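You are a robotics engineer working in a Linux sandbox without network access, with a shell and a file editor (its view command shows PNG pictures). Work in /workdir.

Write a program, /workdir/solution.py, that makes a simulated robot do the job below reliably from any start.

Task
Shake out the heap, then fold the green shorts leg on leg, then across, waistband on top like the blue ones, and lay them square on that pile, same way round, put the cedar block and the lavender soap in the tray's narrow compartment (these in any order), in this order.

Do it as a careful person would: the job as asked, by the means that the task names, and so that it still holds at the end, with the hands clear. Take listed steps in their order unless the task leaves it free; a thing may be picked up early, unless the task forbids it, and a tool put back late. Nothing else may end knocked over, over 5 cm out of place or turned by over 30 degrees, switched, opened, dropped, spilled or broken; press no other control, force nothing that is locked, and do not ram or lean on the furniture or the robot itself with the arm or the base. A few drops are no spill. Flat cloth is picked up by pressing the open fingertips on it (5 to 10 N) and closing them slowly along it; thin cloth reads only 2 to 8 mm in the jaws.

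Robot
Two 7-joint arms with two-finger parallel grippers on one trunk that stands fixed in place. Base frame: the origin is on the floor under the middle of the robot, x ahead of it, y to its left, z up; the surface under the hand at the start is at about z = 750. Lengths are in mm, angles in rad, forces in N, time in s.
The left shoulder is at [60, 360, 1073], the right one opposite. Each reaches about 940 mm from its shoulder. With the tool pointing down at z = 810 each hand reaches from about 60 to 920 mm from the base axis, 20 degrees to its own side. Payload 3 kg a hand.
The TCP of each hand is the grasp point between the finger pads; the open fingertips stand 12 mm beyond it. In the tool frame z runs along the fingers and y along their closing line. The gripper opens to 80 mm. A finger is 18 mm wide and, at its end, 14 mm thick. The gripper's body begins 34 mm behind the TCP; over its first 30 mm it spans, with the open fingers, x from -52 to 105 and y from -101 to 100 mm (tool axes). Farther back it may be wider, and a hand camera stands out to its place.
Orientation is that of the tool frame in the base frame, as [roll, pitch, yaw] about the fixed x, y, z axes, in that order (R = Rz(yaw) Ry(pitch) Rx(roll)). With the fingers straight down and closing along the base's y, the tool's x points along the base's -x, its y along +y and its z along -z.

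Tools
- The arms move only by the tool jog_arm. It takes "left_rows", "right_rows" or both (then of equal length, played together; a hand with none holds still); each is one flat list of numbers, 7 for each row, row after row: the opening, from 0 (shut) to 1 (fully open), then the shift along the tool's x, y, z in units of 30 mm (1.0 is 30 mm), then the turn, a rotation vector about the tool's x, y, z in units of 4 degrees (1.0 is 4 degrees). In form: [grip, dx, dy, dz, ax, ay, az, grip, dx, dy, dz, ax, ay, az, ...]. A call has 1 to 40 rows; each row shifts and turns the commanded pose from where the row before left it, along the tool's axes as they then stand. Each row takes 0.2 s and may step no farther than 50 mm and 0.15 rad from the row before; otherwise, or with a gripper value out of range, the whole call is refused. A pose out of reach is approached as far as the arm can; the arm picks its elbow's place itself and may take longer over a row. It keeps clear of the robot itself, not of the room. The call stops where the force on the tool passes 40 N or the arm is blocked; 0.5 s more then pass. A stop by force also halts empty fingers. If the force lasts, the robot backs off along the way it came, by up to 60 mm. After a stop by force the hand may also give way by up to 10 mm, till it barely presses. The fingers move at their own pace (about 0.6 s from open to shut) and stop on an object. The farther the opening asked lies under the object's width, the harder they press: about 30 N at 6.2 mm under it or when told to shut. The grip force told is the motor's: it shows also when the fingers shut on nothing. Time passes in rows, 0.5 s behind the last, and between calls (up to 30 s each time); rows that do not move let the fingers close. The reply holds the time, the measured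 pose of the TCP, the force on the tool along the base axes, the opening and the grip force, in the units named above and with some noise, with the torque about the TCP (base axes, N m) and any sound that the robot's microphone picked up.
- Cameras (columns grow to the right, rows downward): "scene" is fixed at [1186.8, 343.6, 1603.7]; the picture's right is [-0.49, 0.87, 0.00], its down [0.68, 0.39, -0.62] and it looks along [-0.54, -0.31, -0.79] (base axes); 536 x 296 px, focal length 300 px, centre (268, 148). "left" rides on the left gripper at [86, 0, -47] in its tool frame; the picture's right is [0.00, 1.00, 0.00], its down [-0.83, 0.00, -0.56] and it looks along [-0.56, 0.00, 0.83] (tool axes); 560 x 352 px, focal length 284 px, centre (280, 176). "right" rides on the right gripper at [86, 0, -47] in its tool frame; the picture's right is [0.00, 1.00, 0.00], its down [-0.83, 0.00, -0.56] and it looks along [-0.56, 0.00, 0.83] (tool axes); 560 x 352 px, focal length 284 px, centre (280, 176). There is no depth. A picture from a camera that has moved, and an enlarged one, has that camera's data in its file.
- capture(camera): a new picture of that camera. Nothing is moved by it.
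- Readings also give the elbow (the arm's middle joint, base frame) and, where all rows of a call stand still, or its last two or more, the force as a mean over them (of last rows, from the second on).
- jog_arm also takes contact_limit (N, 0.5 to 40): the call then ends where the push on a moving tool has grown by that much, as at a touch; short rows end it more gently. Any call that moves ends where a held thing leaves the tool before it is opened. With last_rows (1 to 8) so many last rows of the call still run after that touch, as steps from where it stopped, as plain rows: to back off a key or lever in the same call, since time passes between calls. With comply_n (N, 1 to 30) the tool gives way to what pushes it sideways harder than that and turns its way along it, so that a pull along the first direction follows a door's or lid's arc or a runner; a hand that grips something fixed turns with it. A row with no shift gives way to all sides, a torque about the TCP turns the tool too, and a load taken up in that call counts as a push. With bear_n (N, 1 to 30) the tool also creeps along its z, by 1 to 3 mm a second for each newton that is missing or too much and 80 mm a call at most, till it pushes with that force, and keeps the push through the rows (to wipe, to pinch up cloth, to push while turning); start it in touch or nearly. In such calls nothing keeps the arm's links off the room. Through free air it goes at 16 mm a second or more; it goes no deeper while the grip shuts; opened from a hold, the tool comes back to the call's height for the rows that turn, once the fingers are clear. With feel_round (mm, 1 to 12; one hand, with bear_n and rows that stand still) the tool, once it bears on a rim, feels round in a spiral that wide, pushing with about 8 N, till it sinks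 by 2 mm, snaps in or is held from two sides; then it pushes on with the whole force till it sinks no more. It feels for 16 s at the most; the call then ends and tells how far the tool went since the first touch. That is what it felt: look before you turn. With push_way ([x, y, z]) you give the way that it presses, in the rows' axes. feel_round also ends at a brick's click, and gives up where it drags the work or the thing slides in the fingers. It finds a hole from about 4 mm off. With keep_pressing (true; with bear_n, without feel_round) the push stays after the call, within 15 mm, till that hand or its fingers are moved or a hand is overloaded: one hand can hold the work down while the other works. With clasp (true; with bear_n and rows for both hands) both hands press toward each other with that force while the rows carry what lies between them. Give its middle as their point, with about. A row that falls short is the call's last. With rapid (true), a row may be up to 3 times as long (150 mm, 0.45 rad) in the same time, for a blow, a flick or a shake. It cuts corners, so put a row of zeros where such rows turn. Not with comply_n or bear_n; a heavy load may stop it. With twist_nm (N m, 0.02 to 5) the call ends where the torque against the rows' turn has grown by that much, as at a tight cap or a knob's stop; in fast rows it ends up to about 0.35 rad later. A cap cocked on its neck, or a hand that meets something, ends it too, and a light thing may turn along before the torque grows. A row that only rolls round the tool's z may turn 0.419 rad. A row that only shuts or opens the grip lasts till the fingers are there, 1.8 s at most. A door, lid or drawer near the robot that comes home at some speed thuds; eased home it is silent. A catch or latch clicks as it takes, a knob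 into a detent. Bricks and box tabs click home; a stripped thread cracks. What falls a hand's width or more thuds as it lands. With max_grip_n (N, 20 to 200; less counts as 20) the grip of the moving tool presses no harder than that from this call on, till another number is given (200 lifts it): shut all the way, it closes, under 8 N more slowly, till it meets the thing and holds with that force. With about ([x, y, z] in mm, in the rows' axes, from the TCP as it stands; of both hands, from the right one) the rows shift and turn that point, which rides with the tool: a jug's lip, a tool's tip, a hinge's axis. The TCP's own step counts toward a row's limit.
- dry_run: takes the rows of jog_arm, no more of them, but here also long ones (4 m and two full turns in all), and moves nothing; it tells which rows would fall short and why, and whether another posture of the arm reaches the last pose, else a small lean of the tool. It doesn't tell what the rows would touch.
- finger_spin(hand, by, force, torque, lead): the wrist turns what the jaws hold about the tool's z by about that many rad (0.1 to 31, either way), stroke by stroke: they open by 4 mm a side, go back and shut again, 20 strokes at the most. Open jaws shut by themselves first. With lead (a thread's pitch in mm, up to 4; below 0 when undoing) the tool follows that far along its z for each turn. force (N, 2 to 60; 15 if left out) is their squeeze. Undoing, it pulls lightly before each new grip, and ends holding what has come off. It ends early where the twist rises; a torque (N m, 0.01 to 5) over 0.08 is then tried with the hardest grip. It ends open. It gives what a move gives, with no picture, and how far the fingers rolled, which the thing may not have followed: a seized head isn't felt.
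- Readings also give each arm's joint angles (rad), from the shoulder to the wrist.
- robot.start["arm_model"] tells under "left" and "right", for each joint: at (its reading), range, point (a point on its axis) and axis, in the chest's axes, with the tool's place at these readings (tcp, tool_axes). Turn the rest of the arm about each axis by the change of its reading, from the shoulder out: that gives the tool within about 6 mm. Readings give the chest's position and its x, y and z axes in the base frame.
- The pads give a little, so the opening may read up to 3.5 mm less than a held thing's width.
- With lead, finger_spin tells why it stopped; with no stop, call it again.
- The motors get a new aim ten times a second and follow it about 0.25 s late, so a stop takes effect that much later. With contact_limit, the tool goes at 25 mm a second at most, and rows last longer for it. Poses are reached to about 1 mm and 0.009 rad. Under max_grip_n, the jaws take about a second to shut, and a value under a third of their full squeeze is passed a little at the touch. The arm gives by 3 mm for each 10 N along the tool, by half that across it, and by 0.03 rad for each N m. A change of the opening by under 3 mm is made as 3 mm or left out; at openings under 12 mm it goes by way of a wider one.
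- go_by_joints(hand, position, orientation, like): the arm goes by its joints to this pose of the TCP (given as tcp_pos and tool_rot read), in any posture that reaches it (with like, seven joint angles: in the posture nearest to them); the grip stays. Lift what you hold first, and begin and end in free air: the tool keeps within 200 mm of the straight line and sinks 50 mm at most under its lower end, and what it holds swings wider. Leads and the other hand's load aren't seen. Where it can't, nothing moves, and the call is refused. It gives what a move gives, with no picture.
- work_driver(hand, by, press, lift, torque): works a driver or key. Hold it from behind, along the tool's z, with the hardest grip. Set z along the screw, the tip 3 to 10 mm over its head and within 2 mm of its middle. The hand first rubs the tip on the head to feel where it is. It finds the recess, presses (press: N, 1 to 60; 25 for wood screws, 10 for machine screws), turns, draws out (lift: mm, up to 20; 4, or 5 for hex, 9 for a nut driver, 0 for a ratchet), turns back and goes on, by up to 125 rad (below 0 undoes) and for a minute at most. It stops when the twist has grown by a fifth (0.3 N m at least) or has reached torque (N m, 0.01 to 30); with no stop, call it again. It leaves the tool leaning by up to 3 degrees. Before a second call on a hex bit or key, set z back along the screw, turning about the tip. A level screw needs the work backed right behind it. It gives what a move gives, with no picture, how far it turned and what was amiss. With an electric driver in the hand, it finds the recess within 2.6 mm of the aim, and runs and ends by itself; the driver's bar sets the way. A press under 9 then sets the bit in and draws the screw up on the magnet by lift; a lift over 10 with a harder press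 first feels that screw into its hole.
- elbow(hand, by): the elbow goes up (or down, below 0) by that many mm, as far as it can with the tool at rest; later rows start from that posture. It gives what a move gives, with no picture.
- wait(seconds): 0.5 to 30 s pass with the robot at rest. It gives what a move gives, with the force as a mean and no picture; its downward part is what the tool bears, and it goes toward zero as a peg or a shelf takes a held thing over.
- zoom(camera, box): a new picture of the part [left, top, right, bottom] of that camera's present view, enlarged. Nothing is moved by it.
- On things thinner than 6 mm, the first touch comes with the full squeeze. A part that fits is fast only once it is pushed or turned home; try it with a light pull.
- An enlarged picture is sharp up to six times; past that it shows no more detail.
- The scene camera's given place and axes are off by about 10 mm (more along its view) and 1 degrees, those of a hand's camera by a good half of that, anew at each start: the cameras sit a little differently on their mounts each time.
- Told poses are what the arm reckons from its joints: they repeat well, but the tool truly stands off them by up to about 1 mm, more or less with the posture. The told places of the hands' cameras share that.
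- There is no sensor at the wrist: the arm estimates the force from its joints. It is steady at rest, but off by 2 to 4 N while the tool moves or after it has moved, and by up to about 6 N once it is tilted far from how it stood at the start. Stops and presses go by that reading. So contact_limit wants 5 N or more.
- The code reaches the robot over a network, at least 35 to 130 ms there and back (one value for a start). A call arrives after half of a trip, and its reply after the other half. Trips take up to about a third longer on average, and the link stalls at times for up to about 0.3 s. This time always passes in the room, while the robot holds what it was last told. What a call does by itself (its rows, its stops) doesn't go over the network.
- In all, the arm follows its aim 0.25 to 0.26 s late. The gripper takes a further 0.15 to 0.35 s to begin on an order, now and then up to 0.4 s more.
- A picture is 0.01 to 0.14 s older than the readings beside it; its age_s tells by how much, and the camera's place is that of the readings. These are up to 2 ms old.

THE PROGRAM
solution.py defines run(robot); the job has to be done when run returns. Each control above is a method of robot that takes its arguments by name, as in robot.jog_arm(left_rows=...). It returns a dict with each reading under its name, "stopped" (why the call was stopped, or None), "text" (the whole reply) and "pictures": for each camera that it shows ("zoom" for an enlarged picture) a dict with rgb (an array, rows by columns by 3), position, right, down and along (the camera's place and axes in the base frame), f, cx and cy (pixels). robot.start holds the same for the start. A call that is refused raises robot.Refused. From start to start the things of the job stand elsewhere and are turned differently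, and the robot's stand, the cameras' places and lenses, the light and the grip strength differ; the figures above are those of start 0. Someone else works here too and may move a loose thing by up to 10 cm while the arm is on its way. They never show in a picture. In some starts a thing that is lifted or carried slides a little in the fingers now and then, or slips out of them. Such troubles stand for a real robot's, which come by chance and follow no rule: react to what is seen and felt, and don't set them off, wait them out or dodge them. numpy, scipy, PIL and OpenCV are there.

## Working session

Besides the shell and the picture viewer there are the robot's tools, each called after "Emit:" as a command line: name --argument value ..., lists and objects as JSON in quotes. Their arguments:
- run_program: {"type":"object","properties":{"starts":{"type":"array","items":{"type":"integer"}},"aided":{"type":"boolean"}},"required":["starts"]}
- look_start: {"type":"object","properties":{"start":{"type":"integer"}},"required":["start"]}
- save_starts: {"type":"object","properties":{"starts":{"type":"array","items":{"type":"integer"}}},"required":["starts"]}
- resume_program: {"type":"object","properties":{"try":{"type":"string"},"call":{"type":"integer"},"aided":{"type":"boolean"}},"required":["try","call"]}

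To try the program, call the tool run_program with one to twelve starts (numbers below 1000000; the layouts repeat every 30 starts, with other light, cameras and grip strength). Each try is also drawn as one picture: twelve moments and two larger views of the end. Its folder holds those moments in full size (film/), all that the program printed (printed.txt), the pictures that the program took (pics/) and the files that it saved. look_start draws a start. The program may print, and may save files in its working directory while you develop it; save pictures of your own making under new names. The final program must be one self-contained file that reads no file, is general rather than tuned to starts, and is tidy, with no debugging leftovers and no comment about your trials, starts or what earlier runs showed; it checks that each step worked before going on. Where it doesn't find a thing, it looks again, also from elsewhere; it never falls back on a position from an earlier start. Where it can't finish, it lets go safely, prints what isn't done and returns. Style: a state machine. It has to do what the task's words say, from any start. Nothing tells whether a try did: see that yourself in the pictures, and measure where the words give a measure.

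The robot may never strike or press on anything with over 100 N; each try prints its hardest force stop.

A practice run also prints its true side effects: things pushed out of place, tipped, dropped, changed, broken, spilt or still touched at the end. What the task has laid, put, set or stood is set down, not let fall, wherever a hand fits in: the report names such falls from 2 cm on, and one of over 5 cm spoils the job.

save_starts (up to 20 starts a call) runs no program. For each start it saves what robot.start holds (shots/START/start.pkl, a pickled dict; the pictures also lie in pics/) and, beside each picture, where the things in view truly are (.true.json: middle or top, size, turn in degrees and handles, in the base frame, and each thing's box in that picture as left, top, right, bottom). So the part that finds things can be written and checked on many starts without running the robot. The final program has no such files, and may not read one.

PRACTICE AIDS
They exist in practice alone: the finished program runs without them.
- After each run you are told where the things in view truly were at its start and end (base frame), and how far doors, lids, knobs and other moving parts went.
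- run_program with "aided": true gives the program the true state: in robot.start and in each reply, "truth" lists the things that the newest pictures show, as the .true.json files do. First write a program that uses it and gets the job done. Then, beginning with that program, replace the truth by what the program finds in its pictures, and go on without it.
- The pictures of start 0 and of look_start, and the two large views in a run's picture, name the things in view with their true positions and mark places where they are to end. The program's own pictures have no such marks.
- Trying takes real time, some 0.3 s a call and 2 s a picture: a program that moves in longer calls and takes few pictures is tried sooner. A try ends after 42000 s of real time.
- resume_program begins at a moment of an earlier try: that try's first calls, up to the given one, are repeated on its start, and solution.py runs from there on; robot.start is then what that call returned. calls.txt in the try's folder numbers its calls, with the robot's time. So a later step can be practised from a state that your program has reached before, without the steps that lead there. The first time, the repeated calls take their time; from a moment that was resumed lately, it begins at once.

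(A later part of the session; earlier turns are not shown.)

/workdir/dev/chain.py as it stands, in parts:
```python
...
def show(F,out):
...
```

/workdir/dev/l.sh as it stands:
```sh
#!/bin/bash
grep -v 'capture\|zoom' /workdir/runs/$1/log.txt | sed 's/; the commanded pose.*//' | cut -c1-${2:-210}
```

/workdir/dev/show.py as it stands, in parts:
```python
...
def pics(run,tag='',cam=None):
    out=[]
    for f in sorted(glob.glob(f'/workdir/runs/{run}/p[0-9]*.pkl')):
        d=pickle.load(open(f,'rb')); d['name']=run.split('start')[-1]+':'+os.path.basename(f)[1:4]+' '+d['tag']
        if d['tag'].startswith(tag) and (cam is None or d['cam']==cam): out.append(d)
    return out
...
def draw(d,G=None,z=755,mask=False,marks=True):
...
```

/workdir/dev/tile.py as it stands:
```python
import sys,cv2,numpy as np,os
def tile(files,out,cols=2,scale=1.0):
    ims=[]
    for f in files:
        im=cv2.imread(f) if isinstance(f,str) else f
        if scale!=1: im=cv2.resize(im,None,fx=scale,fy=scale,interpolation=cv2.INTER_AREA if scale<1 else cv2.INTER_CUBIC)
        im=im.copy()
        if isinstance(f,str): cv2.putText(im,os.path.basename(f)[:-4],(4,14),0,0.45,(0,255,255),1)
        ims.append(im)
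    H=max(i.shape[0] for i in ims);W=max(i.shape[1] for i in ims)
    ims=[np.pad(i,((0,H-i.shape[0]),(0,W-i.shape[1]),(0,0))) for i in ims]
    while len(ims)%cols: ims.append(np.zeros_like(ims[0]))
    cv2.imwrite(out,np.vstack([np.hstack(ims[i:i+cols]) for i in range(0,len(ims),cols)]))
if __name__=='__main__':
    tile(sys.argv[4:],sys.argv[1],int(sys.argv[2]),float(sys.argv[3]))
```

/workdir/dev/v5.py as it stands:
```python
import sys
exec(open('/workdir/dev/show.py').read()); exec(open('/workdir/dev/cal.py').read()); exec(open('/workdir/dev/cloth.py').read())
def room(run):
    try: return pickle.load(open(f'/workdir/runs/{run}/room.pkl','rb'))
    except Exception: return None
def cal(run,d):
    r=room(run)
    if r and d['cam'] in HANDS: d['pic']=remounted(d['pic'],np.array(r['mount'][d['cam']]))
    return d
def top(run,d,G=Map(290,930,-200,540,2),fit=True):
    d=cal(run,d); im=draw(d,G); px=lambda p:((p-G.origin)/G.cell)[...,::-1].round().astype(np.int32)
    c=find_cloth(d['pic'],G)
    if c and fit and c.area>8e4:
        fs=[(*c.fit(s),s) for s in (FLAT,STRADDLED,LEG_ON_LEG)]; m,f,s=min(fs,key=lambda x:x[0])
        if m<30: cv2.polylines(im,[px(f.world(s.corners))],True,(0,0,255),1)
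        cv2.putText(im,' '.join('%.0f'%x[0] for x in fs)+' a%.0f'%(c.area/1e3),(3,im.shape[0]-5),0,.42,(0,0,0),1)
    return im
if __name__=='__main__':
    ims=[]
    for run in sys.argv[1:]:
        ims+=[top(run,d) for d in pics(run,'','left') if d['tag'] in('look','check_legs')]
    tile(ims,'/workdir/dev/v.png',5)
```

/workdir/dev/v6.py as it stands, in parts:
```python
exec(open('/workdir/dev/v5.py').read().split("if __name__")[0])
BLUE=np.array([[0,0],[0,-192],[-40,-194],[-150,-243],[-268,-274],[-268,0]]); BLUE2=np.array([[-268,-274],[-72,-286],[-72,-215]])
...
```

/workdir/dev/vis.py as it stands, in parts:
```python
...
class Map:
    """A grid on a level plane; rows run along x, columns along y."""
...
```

Emit:
run_program --starts '[2,3,4,5,6,7,8,9,10,11,12,23]' --aided true

```text
start 2: the program crashed; ended at 9 s after 9 calls; force stops 0; side effects: none; picture: runs/015_start2/film.png
truly, at the start (base frame, mm): green shorts middle [574.0, 115.0, 781.0], its own corners (two of the hem, then the upper outer ends) [[527.0, 129.0, 751.0], [537.0, 7.0, 751.0], [646.0, -6.0, 755.0], [672.0, 154.0, 752.0]], the middle of its top edge [599.0, 44.0, 751.0], 19% lying open; cedar block middle [770.0, -140.0, 761.0], turned -85.0 degrees; tray's narrow compartment top [545.0, -226.0, 756.0], turned -91.0 degrees; lavender soap middle [772.0, -308.0, 762.0], turned -61.0 degrees; pine linen tray middle [543.0, -395.0, 762.0], turned -91.0 degrees; folded blue shorts middle [544.0, -440.0, 780.0], turned -90.0 degrees; folded blue shorts middle [527.0, -452.0, 764.0], turned -91.0 degrees
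truly, at the end (base frame, mm): green shorts middle [574.0, 115.0, 781.0], its own corners (two of the hem, then the upper outer ends) [[527.0, 129.0, 751.0], [537.0, 7.0, 751.0], [646.0, -6.0, 755.0], [672.0, 154.0, 752.0]], the middle of its top edge [599.0, 44.0, 751.0], 19% lying open; cedar block middle [770.0, -140.0, 761.0], turned -85.0 degrees; tray's narrow compartment top [545.0, -226.0, 756.0], turned -91.0 degrees; lavender soap middle [772.0, -308.0, 762.0], turned -61.0 degrees; folded blue shorts middle [544.0, -440.0, 780.0], turned -90.0 degrees; folded blue shorts middle [527.0, -452.0, 764.0], turned -91.0 degrees; pine linen tray middle [543.0, -395.0, 762.0], turned -91.0 degrees
Traceback (most recent call last):
  File "solution.py", line 1298, in run
    job=Job(robot); job.run(job.survey)
                    ~~~~~~~^^^^^^^^^^^^
  File "solution.py", line 1270, in _run
    try: state=state()
               ~~~~~^^
  File "solution.py", line 1277, in survey
    r=_survey(self)
  File "solution.py", line 889, in survey
    self.pile = find_pile(pics[-1], self.tray)
                ~~~~~~~~~^^^^^^^^^^^^^^^^^^^^^
  File "solution.py", line 400, in find_pile
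    grid = Map(tray.origin[0] - 220, tray.origin[0] + 220, tray.origin[1] - 270, tray.origin[1] + 270, 1)
               ^^^^^^^^^^^
AttributeError: 'NoneType' object has no attribute 'origin'

start 3: the program ran to its end; ended at 229 s after 105 calls; force stops 0; side effects: shorts is still touched; picture: runs/015_start3/film.png
truly, at the start (base frame, mm): green shorts middle [584.0, 103.0, 781.0], its own corners (two of the hem, then the upper outer ends) [[630.0, 62.0, 751.0], [610.0, 169.0, 751.0], [600.0, 181.0, 783.0], [690.0, 105.0, 752.0]], the middle of its top edge [550.0, 183.0, 807.0], 22% lying open; cedar block middle [792.0, -179.0, 761.0], turned -70.0 degrees; tray's narrow compartment top [550.0, -181.0, 756.0], turned -90.0 degrees; lavender soap middle [797.0, -331.0, 762.0], turned -102.0 degrees; folded blue shorts middle [551.0, -395.0, 780.0], turned -89.0 degrees; pine linen tray middle [550.0, -350.0, 762.0], turned -90.0 degrees; folded blue shorts middle [535.0, -407.0, 764.0], turned -91.0 degrees
truly, at the end (base frame, mm): green shorts middle [677.0, 231.0, 760.0], its own corners (two of the hem, then the upper outer ends) [[372.0, 364.0, 765.0], [835.0, -89.0, 760.0], [559.0, 242.0, 770.0], [816.0, 482.0, 768.0]], the middle of its top edge [696.0, 379.0, 756.0], 51% lying open; cedar block middle [792.0, -179.0, 761.0], turned -70.0 degrees; tray's narrow compartment top [550.0, -181.0, 756.0], turned -90.0 degrees; lavender soap middle [797.0, -331.0, 762.0], turned -102.0 degrees; pine linen tray middle [550.0, -350.0, 762.0], turned -90.0 degrees; folded blue shorts middle [551.0, -395.0, 780.0], turned -89.0 degrees; folded blue shorts middle [535.0, -407.0, 764.0], turned -91.0 degrees

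start 4: the program ran to its end; ended at 285 s after 134 calls; force stops 0; side effects: none; picture: runs/015_start4/film.png
truly, at the start (base frame, mm): green shorts middle [576.0, 117.0, 781.0], its own corners (two of the hem, then the upper outer ends) [[530.0, 158.0, 751.0], [550.0, 50.0, 751.0], [561.0, 39.0, 783.0], [470.0, 115.0, 752.0]], the middle of its top edge [610.0, 37.0, 807.0], 22% lying open; cedar block middle [753.0, -202.0, 761.0], turned -86.0 degrees; tray's narrow compartment top [528.0, -178.0, 756.0], turned -88.0 degrees; lavender soap middle [777.0, -324.0, 762.0], turned -96.0 degrees; folded blue shorts middle [537.0, -391.0, 780.0], turned -87.0 degrees; pine linen tray middle [534.0, -347.0, 762.0], turned -88.0 degrees; folded blue shorts middle [522.0, -402.0, 764.0], turned -89.0 degrees
truly, at the end (base frame, mm): green shorts middle [506.0, -374.0, 799.0], its own corners (two of the hem, then the upper outer ends) [[600.0, -528.0, 800.0], [594.0, -514.0, 815.0], [653.0, -388.0, 790.0], [642.0, -419.0, 806.0]], the middle of its top edge [637.0, -276.0, 802.0], 29% lying open; cedar block middle [479.0, -172.0, 767.0], turned -178.0 degrees; tray's narrow compartment top [528.0, -178.0, 756.0], turned -88.0 degrees; lavender soap middle [601.0, -167.0, 768.0], turned 2.0 degrees; folded blue shorts middle [537.0, -391.0, 780.0], turned -87.0 degrees; folded blue shorts middle [522.0, -402.0, 764.0], turned -89.0 degrees; pine linen tray middle [534.0, -347.0, 762.0], turned -88.0 degrees

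start 5: the program ran to its end; ended at 232 s after 105 calls; force stops 0; side effects: shorts is still touched; picture: runs/015_start5/film.png
truly, at the start (base frame, mm): green shorts middle [576.0, 117.0, 781.0], its own corners (two of the hem, then the upper outer ends) [[530.0, 158.0, 751.0], [550.0, 50.0, 751.0], [561.0, 39.0, 783.0], [470.0, 115.0, 752.0]], the middle of its top edge [610.0, 37.0, 807.0], 22% lying open; cedar block middle [791.0, -153.0, 761.0], turned -86.0 degrees; tray's narrow compartment top [546.0, -189.0, 756.0], turned -89.0 degrees; lavender soap middle [770.0, -306.0, 762.0], turned -72.0 degrees; folded blue shorts middle [549.0, -402.0, 780.0], turned -89.0 degrees; pine linen tray middle [547.0, -358.0, 762.0], turned -89.0 degrees; folded blue shorts middle [533.0, -414.0, 764.0], turned -90.0 degrees
truly, at the end (base frame, mm): green shorts middle [581.0, 196.0, 756.0], its own corners (two of the hem, then the upper outer ends) [[809.0, 480.0, 752.0], [818.0, -74.0, 783.0], [356.0, 13.0, 760.0], [375.0, 385.0, 760.0]], the middle of its top edge [362.0, 198.0, 759.0], 70% lying open; cedar block middle [791.0, -153.0, 761.0], turned -86.0 degrees; tray's narrow compartment top [546.0, -189.0, 756.0], turned -89.0 degrees; lavender soap middle [770.0, -306.0, 762.0], turned -72.0 degrees; pine linen tray middle [547.0, -358.0, 762.0], turned -89.0 degrees; folded blue shorts middle [549.0, -402.0, 780.0], turned -89.0 degrees; folded blue shorts middle [533.0, -414.0, 764.0], turned -90.0 degrees

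start 6: the program ran to its end; ended at 230 s after 105 calls; force stops 1, the hardest at 132 N; side effects: shorts is still touched; picture: runs/015_start6/film.png
truly, at the start (base frame, mm): green shorts middle [586.0, 105.0, 781.0], its own corners (two of the hem, then the upper outer ends) [[633.0, 90.0, 751.0], [623.0, 213.0, 751.0], [514.0, 226.0, 755.0], [488.0, 66.0, 752.0]], the middle of its top edge [561.0, 175.0, 751.0], 19% lying open; cedar block middle [768.0, -153.0, 761.0], turned -82.0 degrees; tray's narrow compartment top [550.0, -181.0, 756.0], turned -90.0 degrees; lavender soap middle [800.0, -297.0, 762.0], turned -70.0 degrees; folded blue shorts middle [551.0, -395.0, 780.0], turned -89.0 degrees; pine linen tray middle [550.0, -350.0, 762.0], turned -90.0 degrees; folded blue shorts middle [535.0, -406.0, 764.0], turned -91.0 degrees
truly, at the end (base frame, mm): green shorts middle [612.0, 187.0, 759.0], its own corners (two of the hem, then the upper outer ends) [[382.0, -27.0, 756.0], [368.0, 351.0, 756.0], [785.0, 364.0, 765.0], [795.0, 22.0, 804.0]], the middle of its top edge [793.0, 170.0, 784.0], 65% lying open; cedar block middle [768.0, -153.0, 761.0], turned -82.0 degrees; tray's narrow compartment top [550.0, -181.0, 756.0], turned -90.0 degrees; lavender soap middle [800.0, -297.0, 762.0], turned -70.0 degrees

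start 7: the program ran to its end; ended at 237 s after 105 calls; force stops 0; side effects: shorts is still touched; picture: runs/015_start7/film.png
truly, at the start (base frame, mm): green shorts middle [584.0, 103.0, 781.0], its own corners (two of the hem, then the upper outer ends) [[630.0, 62.0, 751.0], [610.0, 169.0, 751.0], [600.0, 181.0, 783.0], [690.0, 105.0, 752.0]], the middle of its top edge [550.0, 183.0, 807.0], 22% lying open; cedar block middle [783.0, -171.0, 761.0], turned -120.0 degrees; tray's narrow compartment top [550.0, -181.0, 756.0], turned -90.0 degrees; lavender soap middle [773.0, -325.0, 762.0], turned -90.0 degrees; folded blue shorts middle [551.0, -395.0, 780.0], turned -89.0 degrees; pine linen tray middle [550.0, -350.0, 762.0], turned -90.0 degrees; folded blue shorts middle [535.0, -407.0, 764.0], turned -91.0 degrees
truly, at the end (base frame, mm): green shorts middle [589.0, 212.0, 757.0], its own corners (two of the hem, then the upper outer ends) [[640.0, 416.0, 752.0], [781.0, -31.0, 759.0], [431.0, 18.0, 767.0], [352.0, 370.0, 761.0]], the middle of its top edge [394.0, 194.0, 757.0], 59% lying open; cedar block middle [783.0, -171.0, 761.0], turned -120.0 degrees; tray's narrow compartment top [550.0, -181.0, 756.0], turned -90.0 degrees; lavender soap middle [773.0, -325.0, 762.0], turned -90.0 degrees; pine linen tray middle [550.0, -350.0, 762.0], turned -90.0 degrees

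start 8: the program ran to its end; ended at 222 s after 105 calls; force stops 0; side effects: shorts is still touched; picture: runs/015_start8/film.png
truly, at the start (base frame, mm): green shorts middle [584.0, 103.0, 781.0], its own corners (two of the hem, then the upper outer ends) [[630.0, 62.0, 751.0], [610.0, 169.0, 751.0], [600.0, 181.0, 783.0], [690.0, 105.0, 752.0]], the middle of its top edge [550.0, 183.0, 807.0], 22% lying open; cedar block middle [771.0, -129.0, 761.0], turned -80.0 degrees; tray's narrow compartment top [533.0, -198.0, 756.0], turned -88.0 degrees; lavender soap middle [764.0, -270.0, 762.0], turned -82.0 degrees; folded blue shorts middle [543.0, -411.0, 780.0], turned -87.0 degrees; pine linen tray middle [540.0, -367.0, 762.0], turned -88.0 degrees; folded blue shorts middle [527.0, -421.0, 764.0], turned -89.0 degrees
truly, at the end (base frame, mm): green shorts middle [603.0, 185.0, 758.0], its own corners (two of the hem, then the upper outer ends) [[392.0, 429.0, 768.0], [357.0, -1.0, 767.0], [778.0, 25.0, 802.0], [809.0, 349.0, 780.0]], the middle of its top edge [816.0, 194.0, 758.0], 69% lying open; cedar block middle [771.0, -129.0, 761.0], turned -80.0 degrees; lavender soap middle [764.0, -270.0, 762.0], turned -82.0 degrees

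start 9: the program ran to its end; ended at 238 s after 105 calls; force stops 0; side effects: shorts is still touched; picture: runs/015_start9/film.png
truly, at the start (base frame, mm): green shorts middle [586.0, 105.0, 781.0], its own corners (two of the hem, then the upper outer ends) [[633.0, 90.0, 751.0], [623.0, 213.0, 751.0], [514.0, 226.0, 755.0], [488.0, 66.0, 752.0]], the middle of its top edge [561.0, 175.0, 751.0], 19% lying open; cedar block middle [798.0, -137.0, 761.0], turned -70.0 degrees; tray's narrow compartment top [543.0, -224.0, 756.0], turned -93.0 degrees; lavender soap middle [784.0, -300.0, 762.0], turned -84.0 degrees; folded blue shorts middle [535.0, -438.0, 780.0], turned -92.0 degrees; pine linen tray middle [536.0, -393.0, 762.0], turned -93.0 degrees; folded blue shorts middle [518.0, -448.0, 764.0], turned -93.0 degrees
truly, at the end (base frame, mm): green shorts middle [716.0, 210.0, 762.0], its own corners (two of the hem, then the upper outer ends) [[419.0, 278.0, 764.0], [750.0, 15.0, 753.0], [641.0, 167.0, 763.0], [809.0, 484.0, 777.0]], the middle of its top edge [722.0, 341.0, 756.0], 48% lying open; cedar block middle [798.0, -137.0, 761.0], turned -70.0 degrees; tray's narrow compartment top [543.0, -224.0, 756.0], turned -93.0 degrees; lavender soap middle [784.0, -300.0, 762.0], turned -84.0 degrees; pine linen tray middle [536.0, -393.0, 762.0], turned -93.0 degrees

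start 10: the program ran to its end; ended at 235 s after 113 calls; force stops 0; side effects: shorts is still touched; picture: runs/015_start10/film.png
truly, at the start (base frame, mm): green shorts middle [576.0, 117.0, 781.0], its own corners (two of the hem, then the upper outer ends) [[530.0, 158.0, 751.0], [550.0, 50.0, 751.0], [561.0, 39.0, 783.0], [470.0, 115.0, 752.0]], the middle of its top edge [610.0, 37.0, 807.0], 22% lying open; cedar block middle [790.0, -131.0, 761.0], turned -54.0 degrees; tray's narrow compartment top [534.0, -181.0, 756.0], turned -90.0 degrees; lavender soap middle [765.0, -266.0, 762.0], turned -127.0 degrees; pine linen tray middle [534.0, -350.0, 762.0], turned -90.0 degrees; folded blue shorts middle [535.0, -395.0, 780.0], turned -89.0 degrees; folded blue shorts middle [518.0, -407.0, 764.0], turned -91.0 degrees
truly, at the end (base frame, mm): green shorts middle [608.0, 193.0, 757.0], its own corners (two of the hem, then the upper outer ends) [[765.0, -68.0, 758.0], [822.0, 496.0, 764.0], [385.0, 360.0, 761.0], [393.0, 6.0, 760.0]], the middle of its top edge [387.0, 182.0, 752.0], 67% lying open; cedar block middle [790.0, -131.0, 761.0], turned -54.0 degrees; tray's narrow compartment top [534.0, -181.0, 756.0], turned -90.0 degrees; lavender soap middle [765.0, -266.0, 762.0], turned -127.0 degrees; pine linen tray middle [534.0, -350.0, 762.0], turned -90.0 degrees; folded blue shorts middle [535.0, -395.0, 780.0], turned -89.0 degrees; folded blue shorts middle [518.0, -407.0, 764.0], turned -91.0 degrees

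start 11: the program ran to its end; ended at 213 s after 94 calls; force stops 0; side effects: shorts is still touched; picture: runs/015_start11/film.png
truly, at the start (base frame, mm): green shorts middle [574.0, 115.0, 781.0], its own corners (two of the hem, then the upper outer ends) [[527.0, 129.0, 751.0], [537.0, 7.0, 751.0], [646.0, -6.0, 755.0], [672.0, 154.0, 752.0]], the middle of its top edge [599.0, 44.0, 751.0], 19% lying open; cedar block middle [788.0, -157.0, 761.0], turned -112.0 degrees; tray's narrow compartment top [538.0, -193.0, 756.0], turned -89.0 degrees; lavender soap middle [795.0, -305.0, 762.0], turned -84.0 degrees; folded blue shorts middle [543.0, -406.0, 780.0], turned -88.0 degrees; folded blue shorts middle [527.0, -417.0, 764.0], turned -90.0 degrees; pine linen tray middle [541.0, -362.0, 762.0], turned -89.0 degrees
truly, at the end (base frame, mm): green shorts middle [669.0, 115.0, 760.0], its own corners (two of the hem, then the upper outer ends) [[621.0, -43.0, 757.0], [807.0, 467.0, 770.0], [442.0, 182.0, 762.0], [673.0, -108.0, 757.0]], the middle of its top edge [533.0, 13.0, 752.0], 50% lying open; cedar block middle [772.0, -173.0, 761.0], turned -83.0 degrees; tray's narrow compartment top [538.0, -193.0, 756.0], turned -89.0 degrees; lavender soap middle [795.0, -305.0, 762.0], turned -84.0 degrees; pine linen tray middle [541.0, -362.0, 762.0], turned -89.0 degrees; folded blue shorts middle [543.0, -406.0, 780.0], turned -88.0 degrees; folded blue shorts middle [527.0, -417.0, 764.0], turned -90.0 degrees

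start 12: the program ran to its end; ended at 242 s after 105 calls; force stops 0; side effects: shorts is still touched; picture: runs/015_start12/film.png
truly, at the start (base frame, mm): green shorts middle [584.0, 103.0, 781.0], its own corners (two of the hem, then the upper outer ends) [[630.0, 62.0, 751.0], [610.0, 169.0, 751.0], [600.0, 181.0, 783.0], [690.0, 105.0, 752.0]], the middle of its top edge [550.0, 183.0, 807.0], 22% lying open; cedar block middle [765.0, -128.0, 761.0], turned -66.0 degrees; tray's narrow compartment top [534.0, -219.0, 756.0], turned -91.0 degrees; lavender soap middle [777.0, -263.0, 762.0], turned -77.0 degrees; folded blue shorts middle [534.0, -433.0, 780.0], turned -90.0 degrees; pine linen tray middle [533.0, -388.0, 762.0], turned -91.0 degrees; folded blue shorts middle [517.0, -445.0, 764.0], turned -91.0 degrees
truly, at the end (base frame, mm): green shorts middle [592.0, 213.0, 757.0], its own corners (two of the hem, then the upper outer ends) [[815.0, 502.0, 768.0], [802.0, -47.0, 780.0], [399.0, 24.0, 760.0], [374.0, 398.0, 765.0]], the middle of its top edge [369.0, 214.0, 753.0], 64% lying open; cedar block middle [765.0, -128.0, 761.0], turned -66.0 degrees; tray's narrow compartment top [534.0, -219.0, 756.0], turned -91.0 degrees; lavender soap middle [777.0, -263.0, 762.0], turned -77.0 degrees; pine linen tray middle [533.0, -388.0, 762.0], turned -91.0 degrees

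start 23: the program ran to its end; ended at 288 s after 135 calls; force stops 0; side effects: none; picture: runs/015_start23/film.png
truly, at the start (base frame, mm): green shorts middle [626.0, 67.0, 781.0], its own corners (two of the hem, then the upper outer ends) [[580.0, 108.0, 751.0], [600.0, 1.0, 751.0], [611.0, -11.0, 783.0], [520.0, 65.0, 752.0]], the middle of its top edge [660.0, -13.0, 807.0], 22% lying open; cedar block middle [845.0, -204.0, 761.0], turned -75.0 degrees; tray's narrow compartment top [587.0, -238.0, 756.0], turned -91.0 degrees; lavender soap middle [836.0, -368.0, 762.0], turned -101.0 degrees; folded blue shorts middle [586.0, -452.0, 780.0], turned -90.0 degrees; pine linen tray middle [585.0, -407.0, 762.0], turned -91.0 degrees; folded blue shorts middle [569.0, -464.0, 764.0], turned -91.0 degrees
truly, at the end (base frame, mm): green shorts middle [557.0, -434.0, 798.0], its own corners (two of the hem, then the upper outer ends) [[632.0, -585.0, 814.0], [645.0, -594.0, 791.0], [687.0, -505.0, 805.0], [700.0, -470.0, 789.0]], the middle of its top edge [704.0, -324.0, 801.0], 29% lying open; cedar block middle [544.0, -237.0, 767.0], turned -90.0 degrees; tray's narrow compartment top [587.0, -238.0, 756.0], turned -91.0 degrees; lavender soap middle [663.0, -231.0, 768.0], turned -1.0 degrees; folded blue shorts middle [586.0, -452.0, 780.0], turned -90.0 degrees; pine linen tray middle [585.0, -407.0, 762.0], turned -91.0 degrees; folded blue shorts middle [569.0, -464.0, 764.0], turned -91.0 degrees
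```

```bash
cd /workdir && for s in 3 4 5 6 7 8 9 10 11 12 23; do echo "== $s"; grep '#\|stopped' runs/015_start$s/log.txt | grep -v 'aim\|carry' | sed 's/.*# //; s/^\[\([0-9]*\) [^]]*\] \([a-z_]*\).*stopped in row \([0-9]*\)[^:]*: \(.\{0,30\}\).*/STOP\1:\2:r\3:\4/' | awk '{printf "%s; ", substr($0,1,48)} END{print ""}' | cut -c1-900; done
```

```text
== 3
length 431.3; length 595.609; flat 63.081 [1005.   344.1] 45.978 91012.0; straddled 35.928 [576.2 230.7] 169.992; flat 43.497 [392.  125.1] -173.167 126128.0; straddled 32.768 [450.6 164.3] 179.984; flat 45.762 [381.9 167.2] -177.508 129472.0; straddled 30.985 [494.8 204.7] 178.87; flat 40.949 [403.6 128.3] -170.742 136976.0; straddled 32.659 [457.1 202.3] 176.589; 
== 4
length 523.434; length 630.059; flat 27.759 [406.7 240.5] 175.006 164944.0; straddled 21.54 [468.  219.5] 179.013; STOP51:spread:r3:the force on the tool changed ; flat 24.743 [828.2 201.2] 0.075 167216.0; straddled 37.683 [630.7 393.1] 75.923; MISHAP a move was stopped; flat 25.319 [831.5 198.5] -0.427 167436.0; straddled 37.922 [635.4 391.7] 75.617; STOP76:spread:r8:the force on the tool changed ; flat 12.075 [801.9 187.1] 2.884 202760.0; legs {'left': (array([768.5, 192.1]), np.float64; leg on leg 7.214 [373.8 404.7] 90.91 115992.0; across 4.974 {'left': np.float64(5.6465752651139; packet [-288.6 -292.6] [-10.8  -3.3] 68679.0; STOP116:put_block:r9:the force on the tool chang; put [-48.6 172.6]; STOP129:put_block:r9:the force on the tool chang; put [ 76.6 177.9]; 
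== 5
length 452.461; length 551.888; STOP35:spread:r6:the force on the tool changed ; flat 41.644 [422.8 242.7] 175.197 131360.0; straddled 29.798 [831.1 352.2] 38.526; flat 28.042 [371.8 186. ] -178.262 160452.0; straddled 24.606 [423.3 198.5] 178.418; STOP67:spread:r3:the force on the tool changed ; flat 27.005 [827.3 179.5] -0.547 160568.0; straddled 39.252 [615.8 391.1] 79.569; flat 38.921 [361.8 123.3] -174.575 147576.0; straddled 30.869 [485.7 127.3] -176.903; 
== 6
length 554.33; length 601.986; flat 50.18 [544.5 385.1] 149.833 125004.0; straddled 18.936 [547.5 285.4] 167.902; STOP51:spread:r3:the force on the tool changed ; STOP56:spread:r29:the force on the tool passed i; MISHAP a move was stopped; flat 55.561 [660.9  23.7] -75.92 120460.0; straddled 34.043 [626.6  47.6] -77.869; length 543.39; length 667.257; flat 28.563 [393.7 194.4] -179.212 163752.0; straddled 21.212 [455.5 191.5] -178.804; STOP99:spread:r3:the force on the tool changed ; 
== 7
length 457.95; length 587.807; STOP35:spread:r4:the force on the tool changed ; flat 40.195 [384.  261.5] 174.195 146876.0; straddled 32.115 [794.9 351.7] 34.034; flat 23.512 [353. 181.] -178.607 169884.0; straddled 23.447 [403.2 187.8] 179.803; STOP67:spread:r3:the force on the tool changed ; flat 22.622 [824.5 195.5] 0.658 173824.0; straddled 39.161 [624.8 392.7] 77.515; flat 41.765 [361.9 175.6] -179.176 140732.0; straddled 25.817 [483.9 158.9] -179.075; 
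== 8
length 565.065; length 650.354; flat 21.553 [377.4 228.4] 178.941 184588.0; straddled 23.727 [442.4 226.6] 179.373; STOP51:spread:r3:the force on the tool changed ; flat 21.801 [822.2 167.7] -0.994 173828.0; straddled 39.487 [625.1 380.1] 76.875; flat 39.16 [361.7 172.6] -176.492 145884.0; straddled 28.767 [482.5 173.9] -178.509; flat 23.501 [364.3 223.5] 178.312 171556.0; straddled 25.753 [423.8 213.6] -179.541; STOP99:spread:r3:the force on the tool changed ; 
== 9
length 556.074; length 589.288; flat 56.826 [655.  74.] -134.426 108940.0; straddled 26.538 [600.1 329.4] 161.506; STOP51:spread:r4:the force on the tool changed ; flat 17.181 [653.8 480.4] 74.637 195244.0; straddled 33.63 [669.8 423. ] 65.11; flat 46.641 [918.6 326.2] 34.009 145192.0; straddled 22.127 [506.6 173.3] -177.634; flat 49.287 [ 758.7 -105.5] -73.2 115392.0; straddled 41.004 [452.5 155.6] 170.329; STOP99:spread:r10:the force on the tool changed ; 
== 10
STOP15:shake_out:r9:the held thing left the tool; MISHAP a move was stopped; length 460.231; length 625.536; flat 42.271 [399.1 247.2] 176.836 145672.0; straddled 28.024 [519.5 212.5] 179.894; STOP59:spread:r6:the force on the tool changed ; flat 36.968 [469.7 332.9] 164.729 150200.0; straddled 19.995 [511.9 277.8] 176.804; STOP75:spread:r4:the force on the tool changed ; flat 35.553 [821.2 205.9] 3.335 149320.0; straddled 33.114 [622.3  -2.1] -77.791; flat 43.643 [379.7 188.5] -178.214 141056.0; straddled 29.011 [500.1 222.8] 179.417; 
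== 11
length 560.185; length 654.677; flat 50.274 [532.3  28.6] -152.337 129152.0; straddled 18.454 [529.2 152.4] -177.067; STOP51:spread:r5:the force on the tool changed ; flat 44.896 [656.8 390.3] 76.446 138168.0; straddled 34.746 [618.2 332.8] 85.141; length 665.744; flat 62.432 [489.6  59.1] -158.719 99496.0; straddled 29.091 [511.8 126. ] -172.51; 
== 12
length 444.311; length 602.467; flat 46.529 [429. 237.] 178.429 142184.0; straddled 24.382 [521.7 239.1] 179.721; STOP44:take_pair:r8:the arm was blocked (arm nea; STOP51:spread:r4:the force on the tool changed ; flat 41.017 [598.5 303.2] 89.827 152836.0; straddled 22.044 [497.1 235.2] 119.335; flat 41.492 [483.3  54.7] -155.212 144044.0; straddled 15.934 [496.9 151.4] -174.6; flat 46.171 [396.2 198.2] 175.493 131140.0; straddled 37.782 [478.5 190.9] 177.291; 
== 23
length 566.199; length 636.456; flat 39.396 [434.4 157. ] 179.061 147132.0; straddled 27.287 [555.6 129.1] -178.773; flat 25.04 [456.7 188.9] 174.103 170144.0; straddled 21.186 [512.8 170.8] 178.078; STOP67:spread:r5:the force on the tool changed ; flat 19.801 [870.4 150.3] 0.069 181740.0; legs {'left': (array([834. , 150.6]), np.float64; leg on leg 7.559 [437.6 354. ] 90.201 117828.0; across 6.268 {'left': np.float64(4.4009544235883; packet [-279.1 -299.1] [-10.5  -0.9] 68319.0; STOP104:take_block:r7:the force on the tool chan; MISHAP a move was stopped; STOP115:put_block:r9:the force on the tool chang; put None; STOP130:put_block:r9:the force on the tool chang; put [ 75.7 178.2]; 
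```

```bash
cd /workdir && cat dev/show.py && cat > dev/v7.py <<'E'
exec(open('/workdir/dev/v5.py').read().split("if __name__")[0])
import glob
tr=sys.argv[1]; N=int(os.environ.get('N',7)); rows=[]
for s in sys.argv[2:]:
    run=f'{tr}_start{s}'
    ims=[top(run,d,Map(300,920,-170,540,2.6)) for d in pics(run,'','left') if d['tag'] in('look','check_legs')][int(os.environ.get('F',1)):][:N]
    ims+=[np.zeros_like(ims[0])]*(N-len(ims)); cv2.putText(ims[0],s,(3,40),0,.8,(0,255,255),2)
    rows+=ims
tile(rows,'/workdir/dev/v.png',N)
E
sed -i 's/^import glob/import glob,os/' dev/v7.py; N=6 python3 dev/v7.py 015 3 4 5 6 7 8
```

```text
import sys,pickle,glob,os;sys.path.insert(0,'/workdir/dev')
from tile import tile
exec(open('/workdir/dev/core.py').read()); exec(open('/workdir/dev/vis.py').read())
def pics(run,tag='',cam=None):
    out=[]
    for f in sorted(glob.glob(f'/workdir/runs/{run}/p[0-9]*.pkl')):
        d=pickle.load(open(f,'rb')); d['name']=run.split('start')[-1]+':'+os.path.basename(f)[1:4]+' '+d['tag']
        if d['tag'].startswith(tag) and (cam is None or d['cam']==cam): out.append(d)
    return out
def runs(n): return sorted([os.path.basename(r) for r in glob.glob(f'/workdir/runs/{n:03d}_start*')],key=lambda s:int(s.split('start')[1].split('_')[0]))
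def shorts(d):
    for x in d['truth'] or []:
        if x['name']=='green shorts': return x
def draw(d,G=None,z=755,mask=False,marks=True):
    p=d['pic']; im=(G.view(p,p['rgb'],z) if G else p['rgb'])[...,::-1].copy()
    if mask and G:
        m=cloth_mask(G,p,z); cv2.drawContours(im,cv2.findContours(m.astype('u1'),cv2.RETR_LIST,cv2.CHAIN_APPROX_NONE)[0],-1,(0,0,255),1)
    t=shorts(d)
    if t and marks:
        for n,c in zip('HHWWN',t['own_corners']+[t['neck']]):
            uv=project(p,c)
            if G: uv=((unproject(p,uv,z)[:2]-G.origin)/G.cell)[::-1]
            if np.abs(uv).max()>1e4: continue
            u,v=uv.round().astype(int); cv2.circle(im,(u,v),2,(255,0,255),-1); cv2.putText(im,n,(u+3,v-3),0,.4,(255,255,0),1)
    cv2.putText(im,d['name']+(f" {t['lies_open']}" if t else ''),(3,12),0,.42,(0,255,255),1)
    return im
```

View /workdir/dev/v.png

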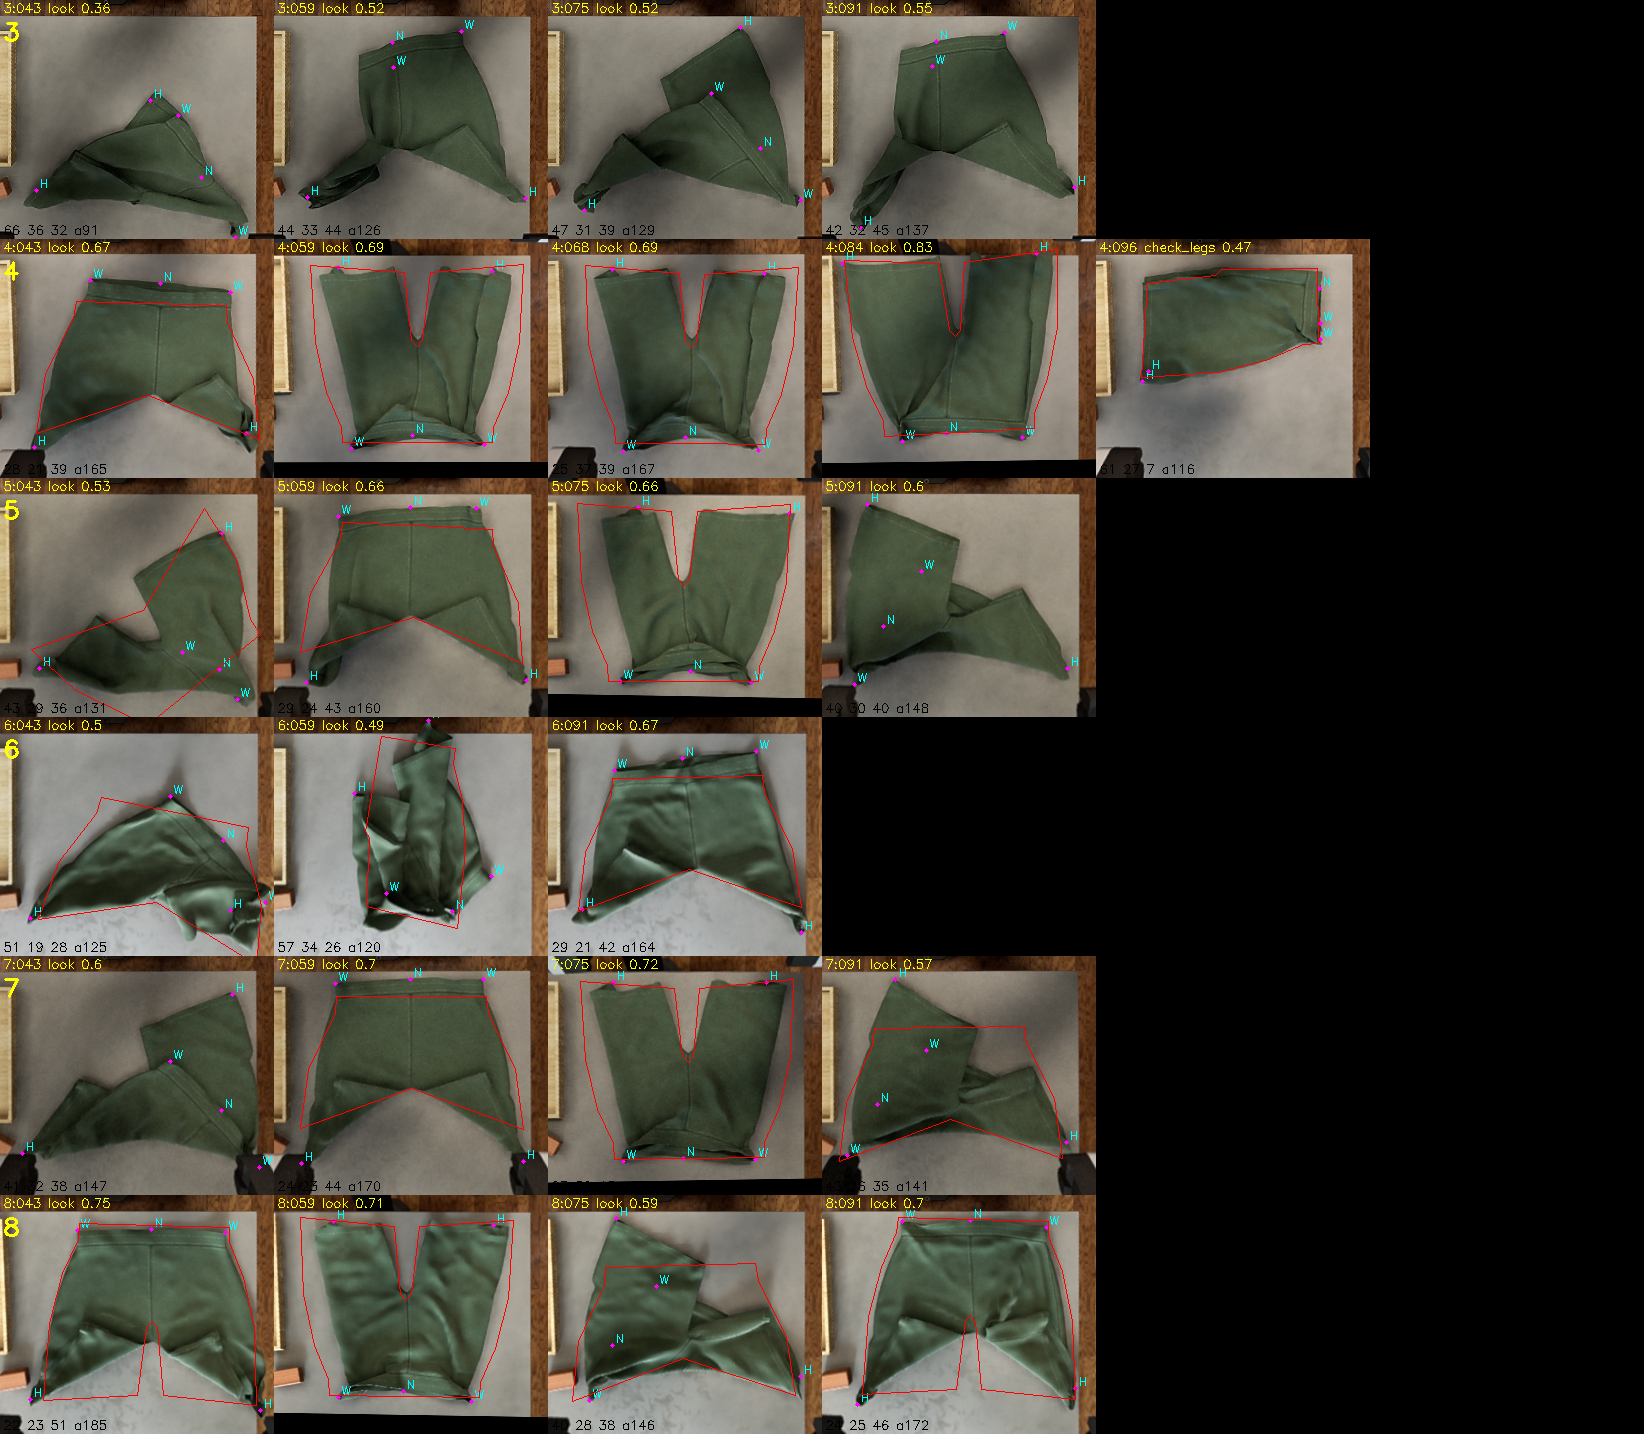

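```bash
cd /workdir && N=5 python3 dev/v7.py 015 9 10 11 12 23 && cp dev/v.png dev/v_a.png && cat > dev/v8.py <<'E'
exec(open('/workdir/dev/show.py').read())
ims=[]
for a in sys.argv[2:]:
    s,n=a.split(':')
    d=[d for d in pics(f'{sys.argv[1]}_start{s}','hang')][int(n)]
    ims.append(draw(d,marks=True))
tile(ims,'/workdir/dev/v.png',4)
E
python3 dev/v8.py 015 4:1 4:2 5:2 7:2 8:1 8:3 23:2 6:3; dev/l.sh 015_start7 170 | sed -n '/^\[60 /,/^\[74 /p'
```

```text
[60 126.6s 2533r] take_pair L(410 324 915) g76.0 f(1 -1 -1) R(417 38 914) g76.0 f(-0 -1 -1) | 815 465 779 / 832 -95 764 / 371 -7 767 / 361 371 762 / 359 184 754 0.7 783.0
  # aim left [361.2 368.4] [361.7 367.4] [ 0.8 -0.6]
  # aim right [372.   -9.1] [372.5  -5.6] [0.7 0.7]
[63 128.8s 2536r] take_pair L(385 346 836) g76.0 f(1 -0 1) R(393 15 835) g76.0 f(-1 0 0) | 815 465 779 / 832 -95 764 / 371 -7 767 / 361 371 762 / 359 184 754 0.7 783.0 
[64 130.8s 2562r] take_pair L(387 344 773) g76.0 f(1 -1 1) R(392 16 772) g76.0 f(-1 0 -1) | 815 465 779 / 832 -95 764 / 371 -7 767 / 361 370 762 / 359 184 754 0.7 783.0 
[65 139.0s 2785r] take_pair L(386 342 767) g6.8 f(2 -10 5) R(392 20 765) g5.3 f(-0 6 7) | 791 477 778 / 799 -112 766 / 368 4 768 / 355 357 758 / 381 180 754 0.63 783.0 
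[66 142.8s 2882r] spread L(526 343 1338) g3.8 f(1 -4 -2) R(530 40 1336) g5.3 f(-1 2 -1) | 571 320 887 / 612 17 890 / 544 17 1338 / 539 366 1310 / 501 186 1322 0.12 1346.0
[67 144.0s 2908r] spread L(526 345 1339) g4.2 f(1 -6 -3) R(530 36 1337) g5.3 f(0 6 -2) | 558 327 887 / 586 6 886 / 544 13 1338 / 538 367 1310 / 504 185 1323 0.13 1347.0 s
[68 144.8s 2925r] spread L(528 342 1338) g3.8 f(3 -3 -2) R(528 39 1339) g5.3 f(-0 1 -2) | 571 311 888 / 614 19 893 / 542 16 1340 / 541 365 1310 / 502 185 1324 0.12 1349.0
[69 147.6s 2985r] spread L(530 342 1337) g3.8 f(1 -2 -1) R(530 39 1338) g5.3 f(0 1 -1) | 778 282 968 / 793 32 978 / 544 15 1340 / 542 364 1309 / 504 185 1323 0.31 1348.0 
[71 150.5s 3052r] spread L(279 340 1328) g3.8 f(1 -3 -2) R(278 40 1330) g5.3 f(-0 2 -1) | 274 281 876 / 272 34 871 / 292 16 1331 / 291 362 1300 / 250 184 1315 0.13 1340.0
[72 156.7s 3203r] spread L(794 346 776) g3.8 f(0 -7 4) R(795 39 778) g5.7 f(-2 4 2) | 369 397 758 / 369 0 757 / 809 15 780 / 794 370 757 / 773 187 774 0.67 789.0 
[73 159.4s 3271r] spread L(794 344 778) g35.7 f(0 -1 -0) R(794 42 781) g36.5 f(1 -1 -1) | 369 397 758 / 369 0 757 / 813 18 777 / 775 361 758 / 800 182 783 0.68 786.0 
[74 163.0s 3306r] look L(670 192 1258) g80.2 f(0 -2 -0) R(535 -341 1127) g79.4 f(1 0 0) | 369 397 758 / 369 0 757 / 833 25 759 / 823 359 787 / 825 182 756 0.72 792.0 
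```

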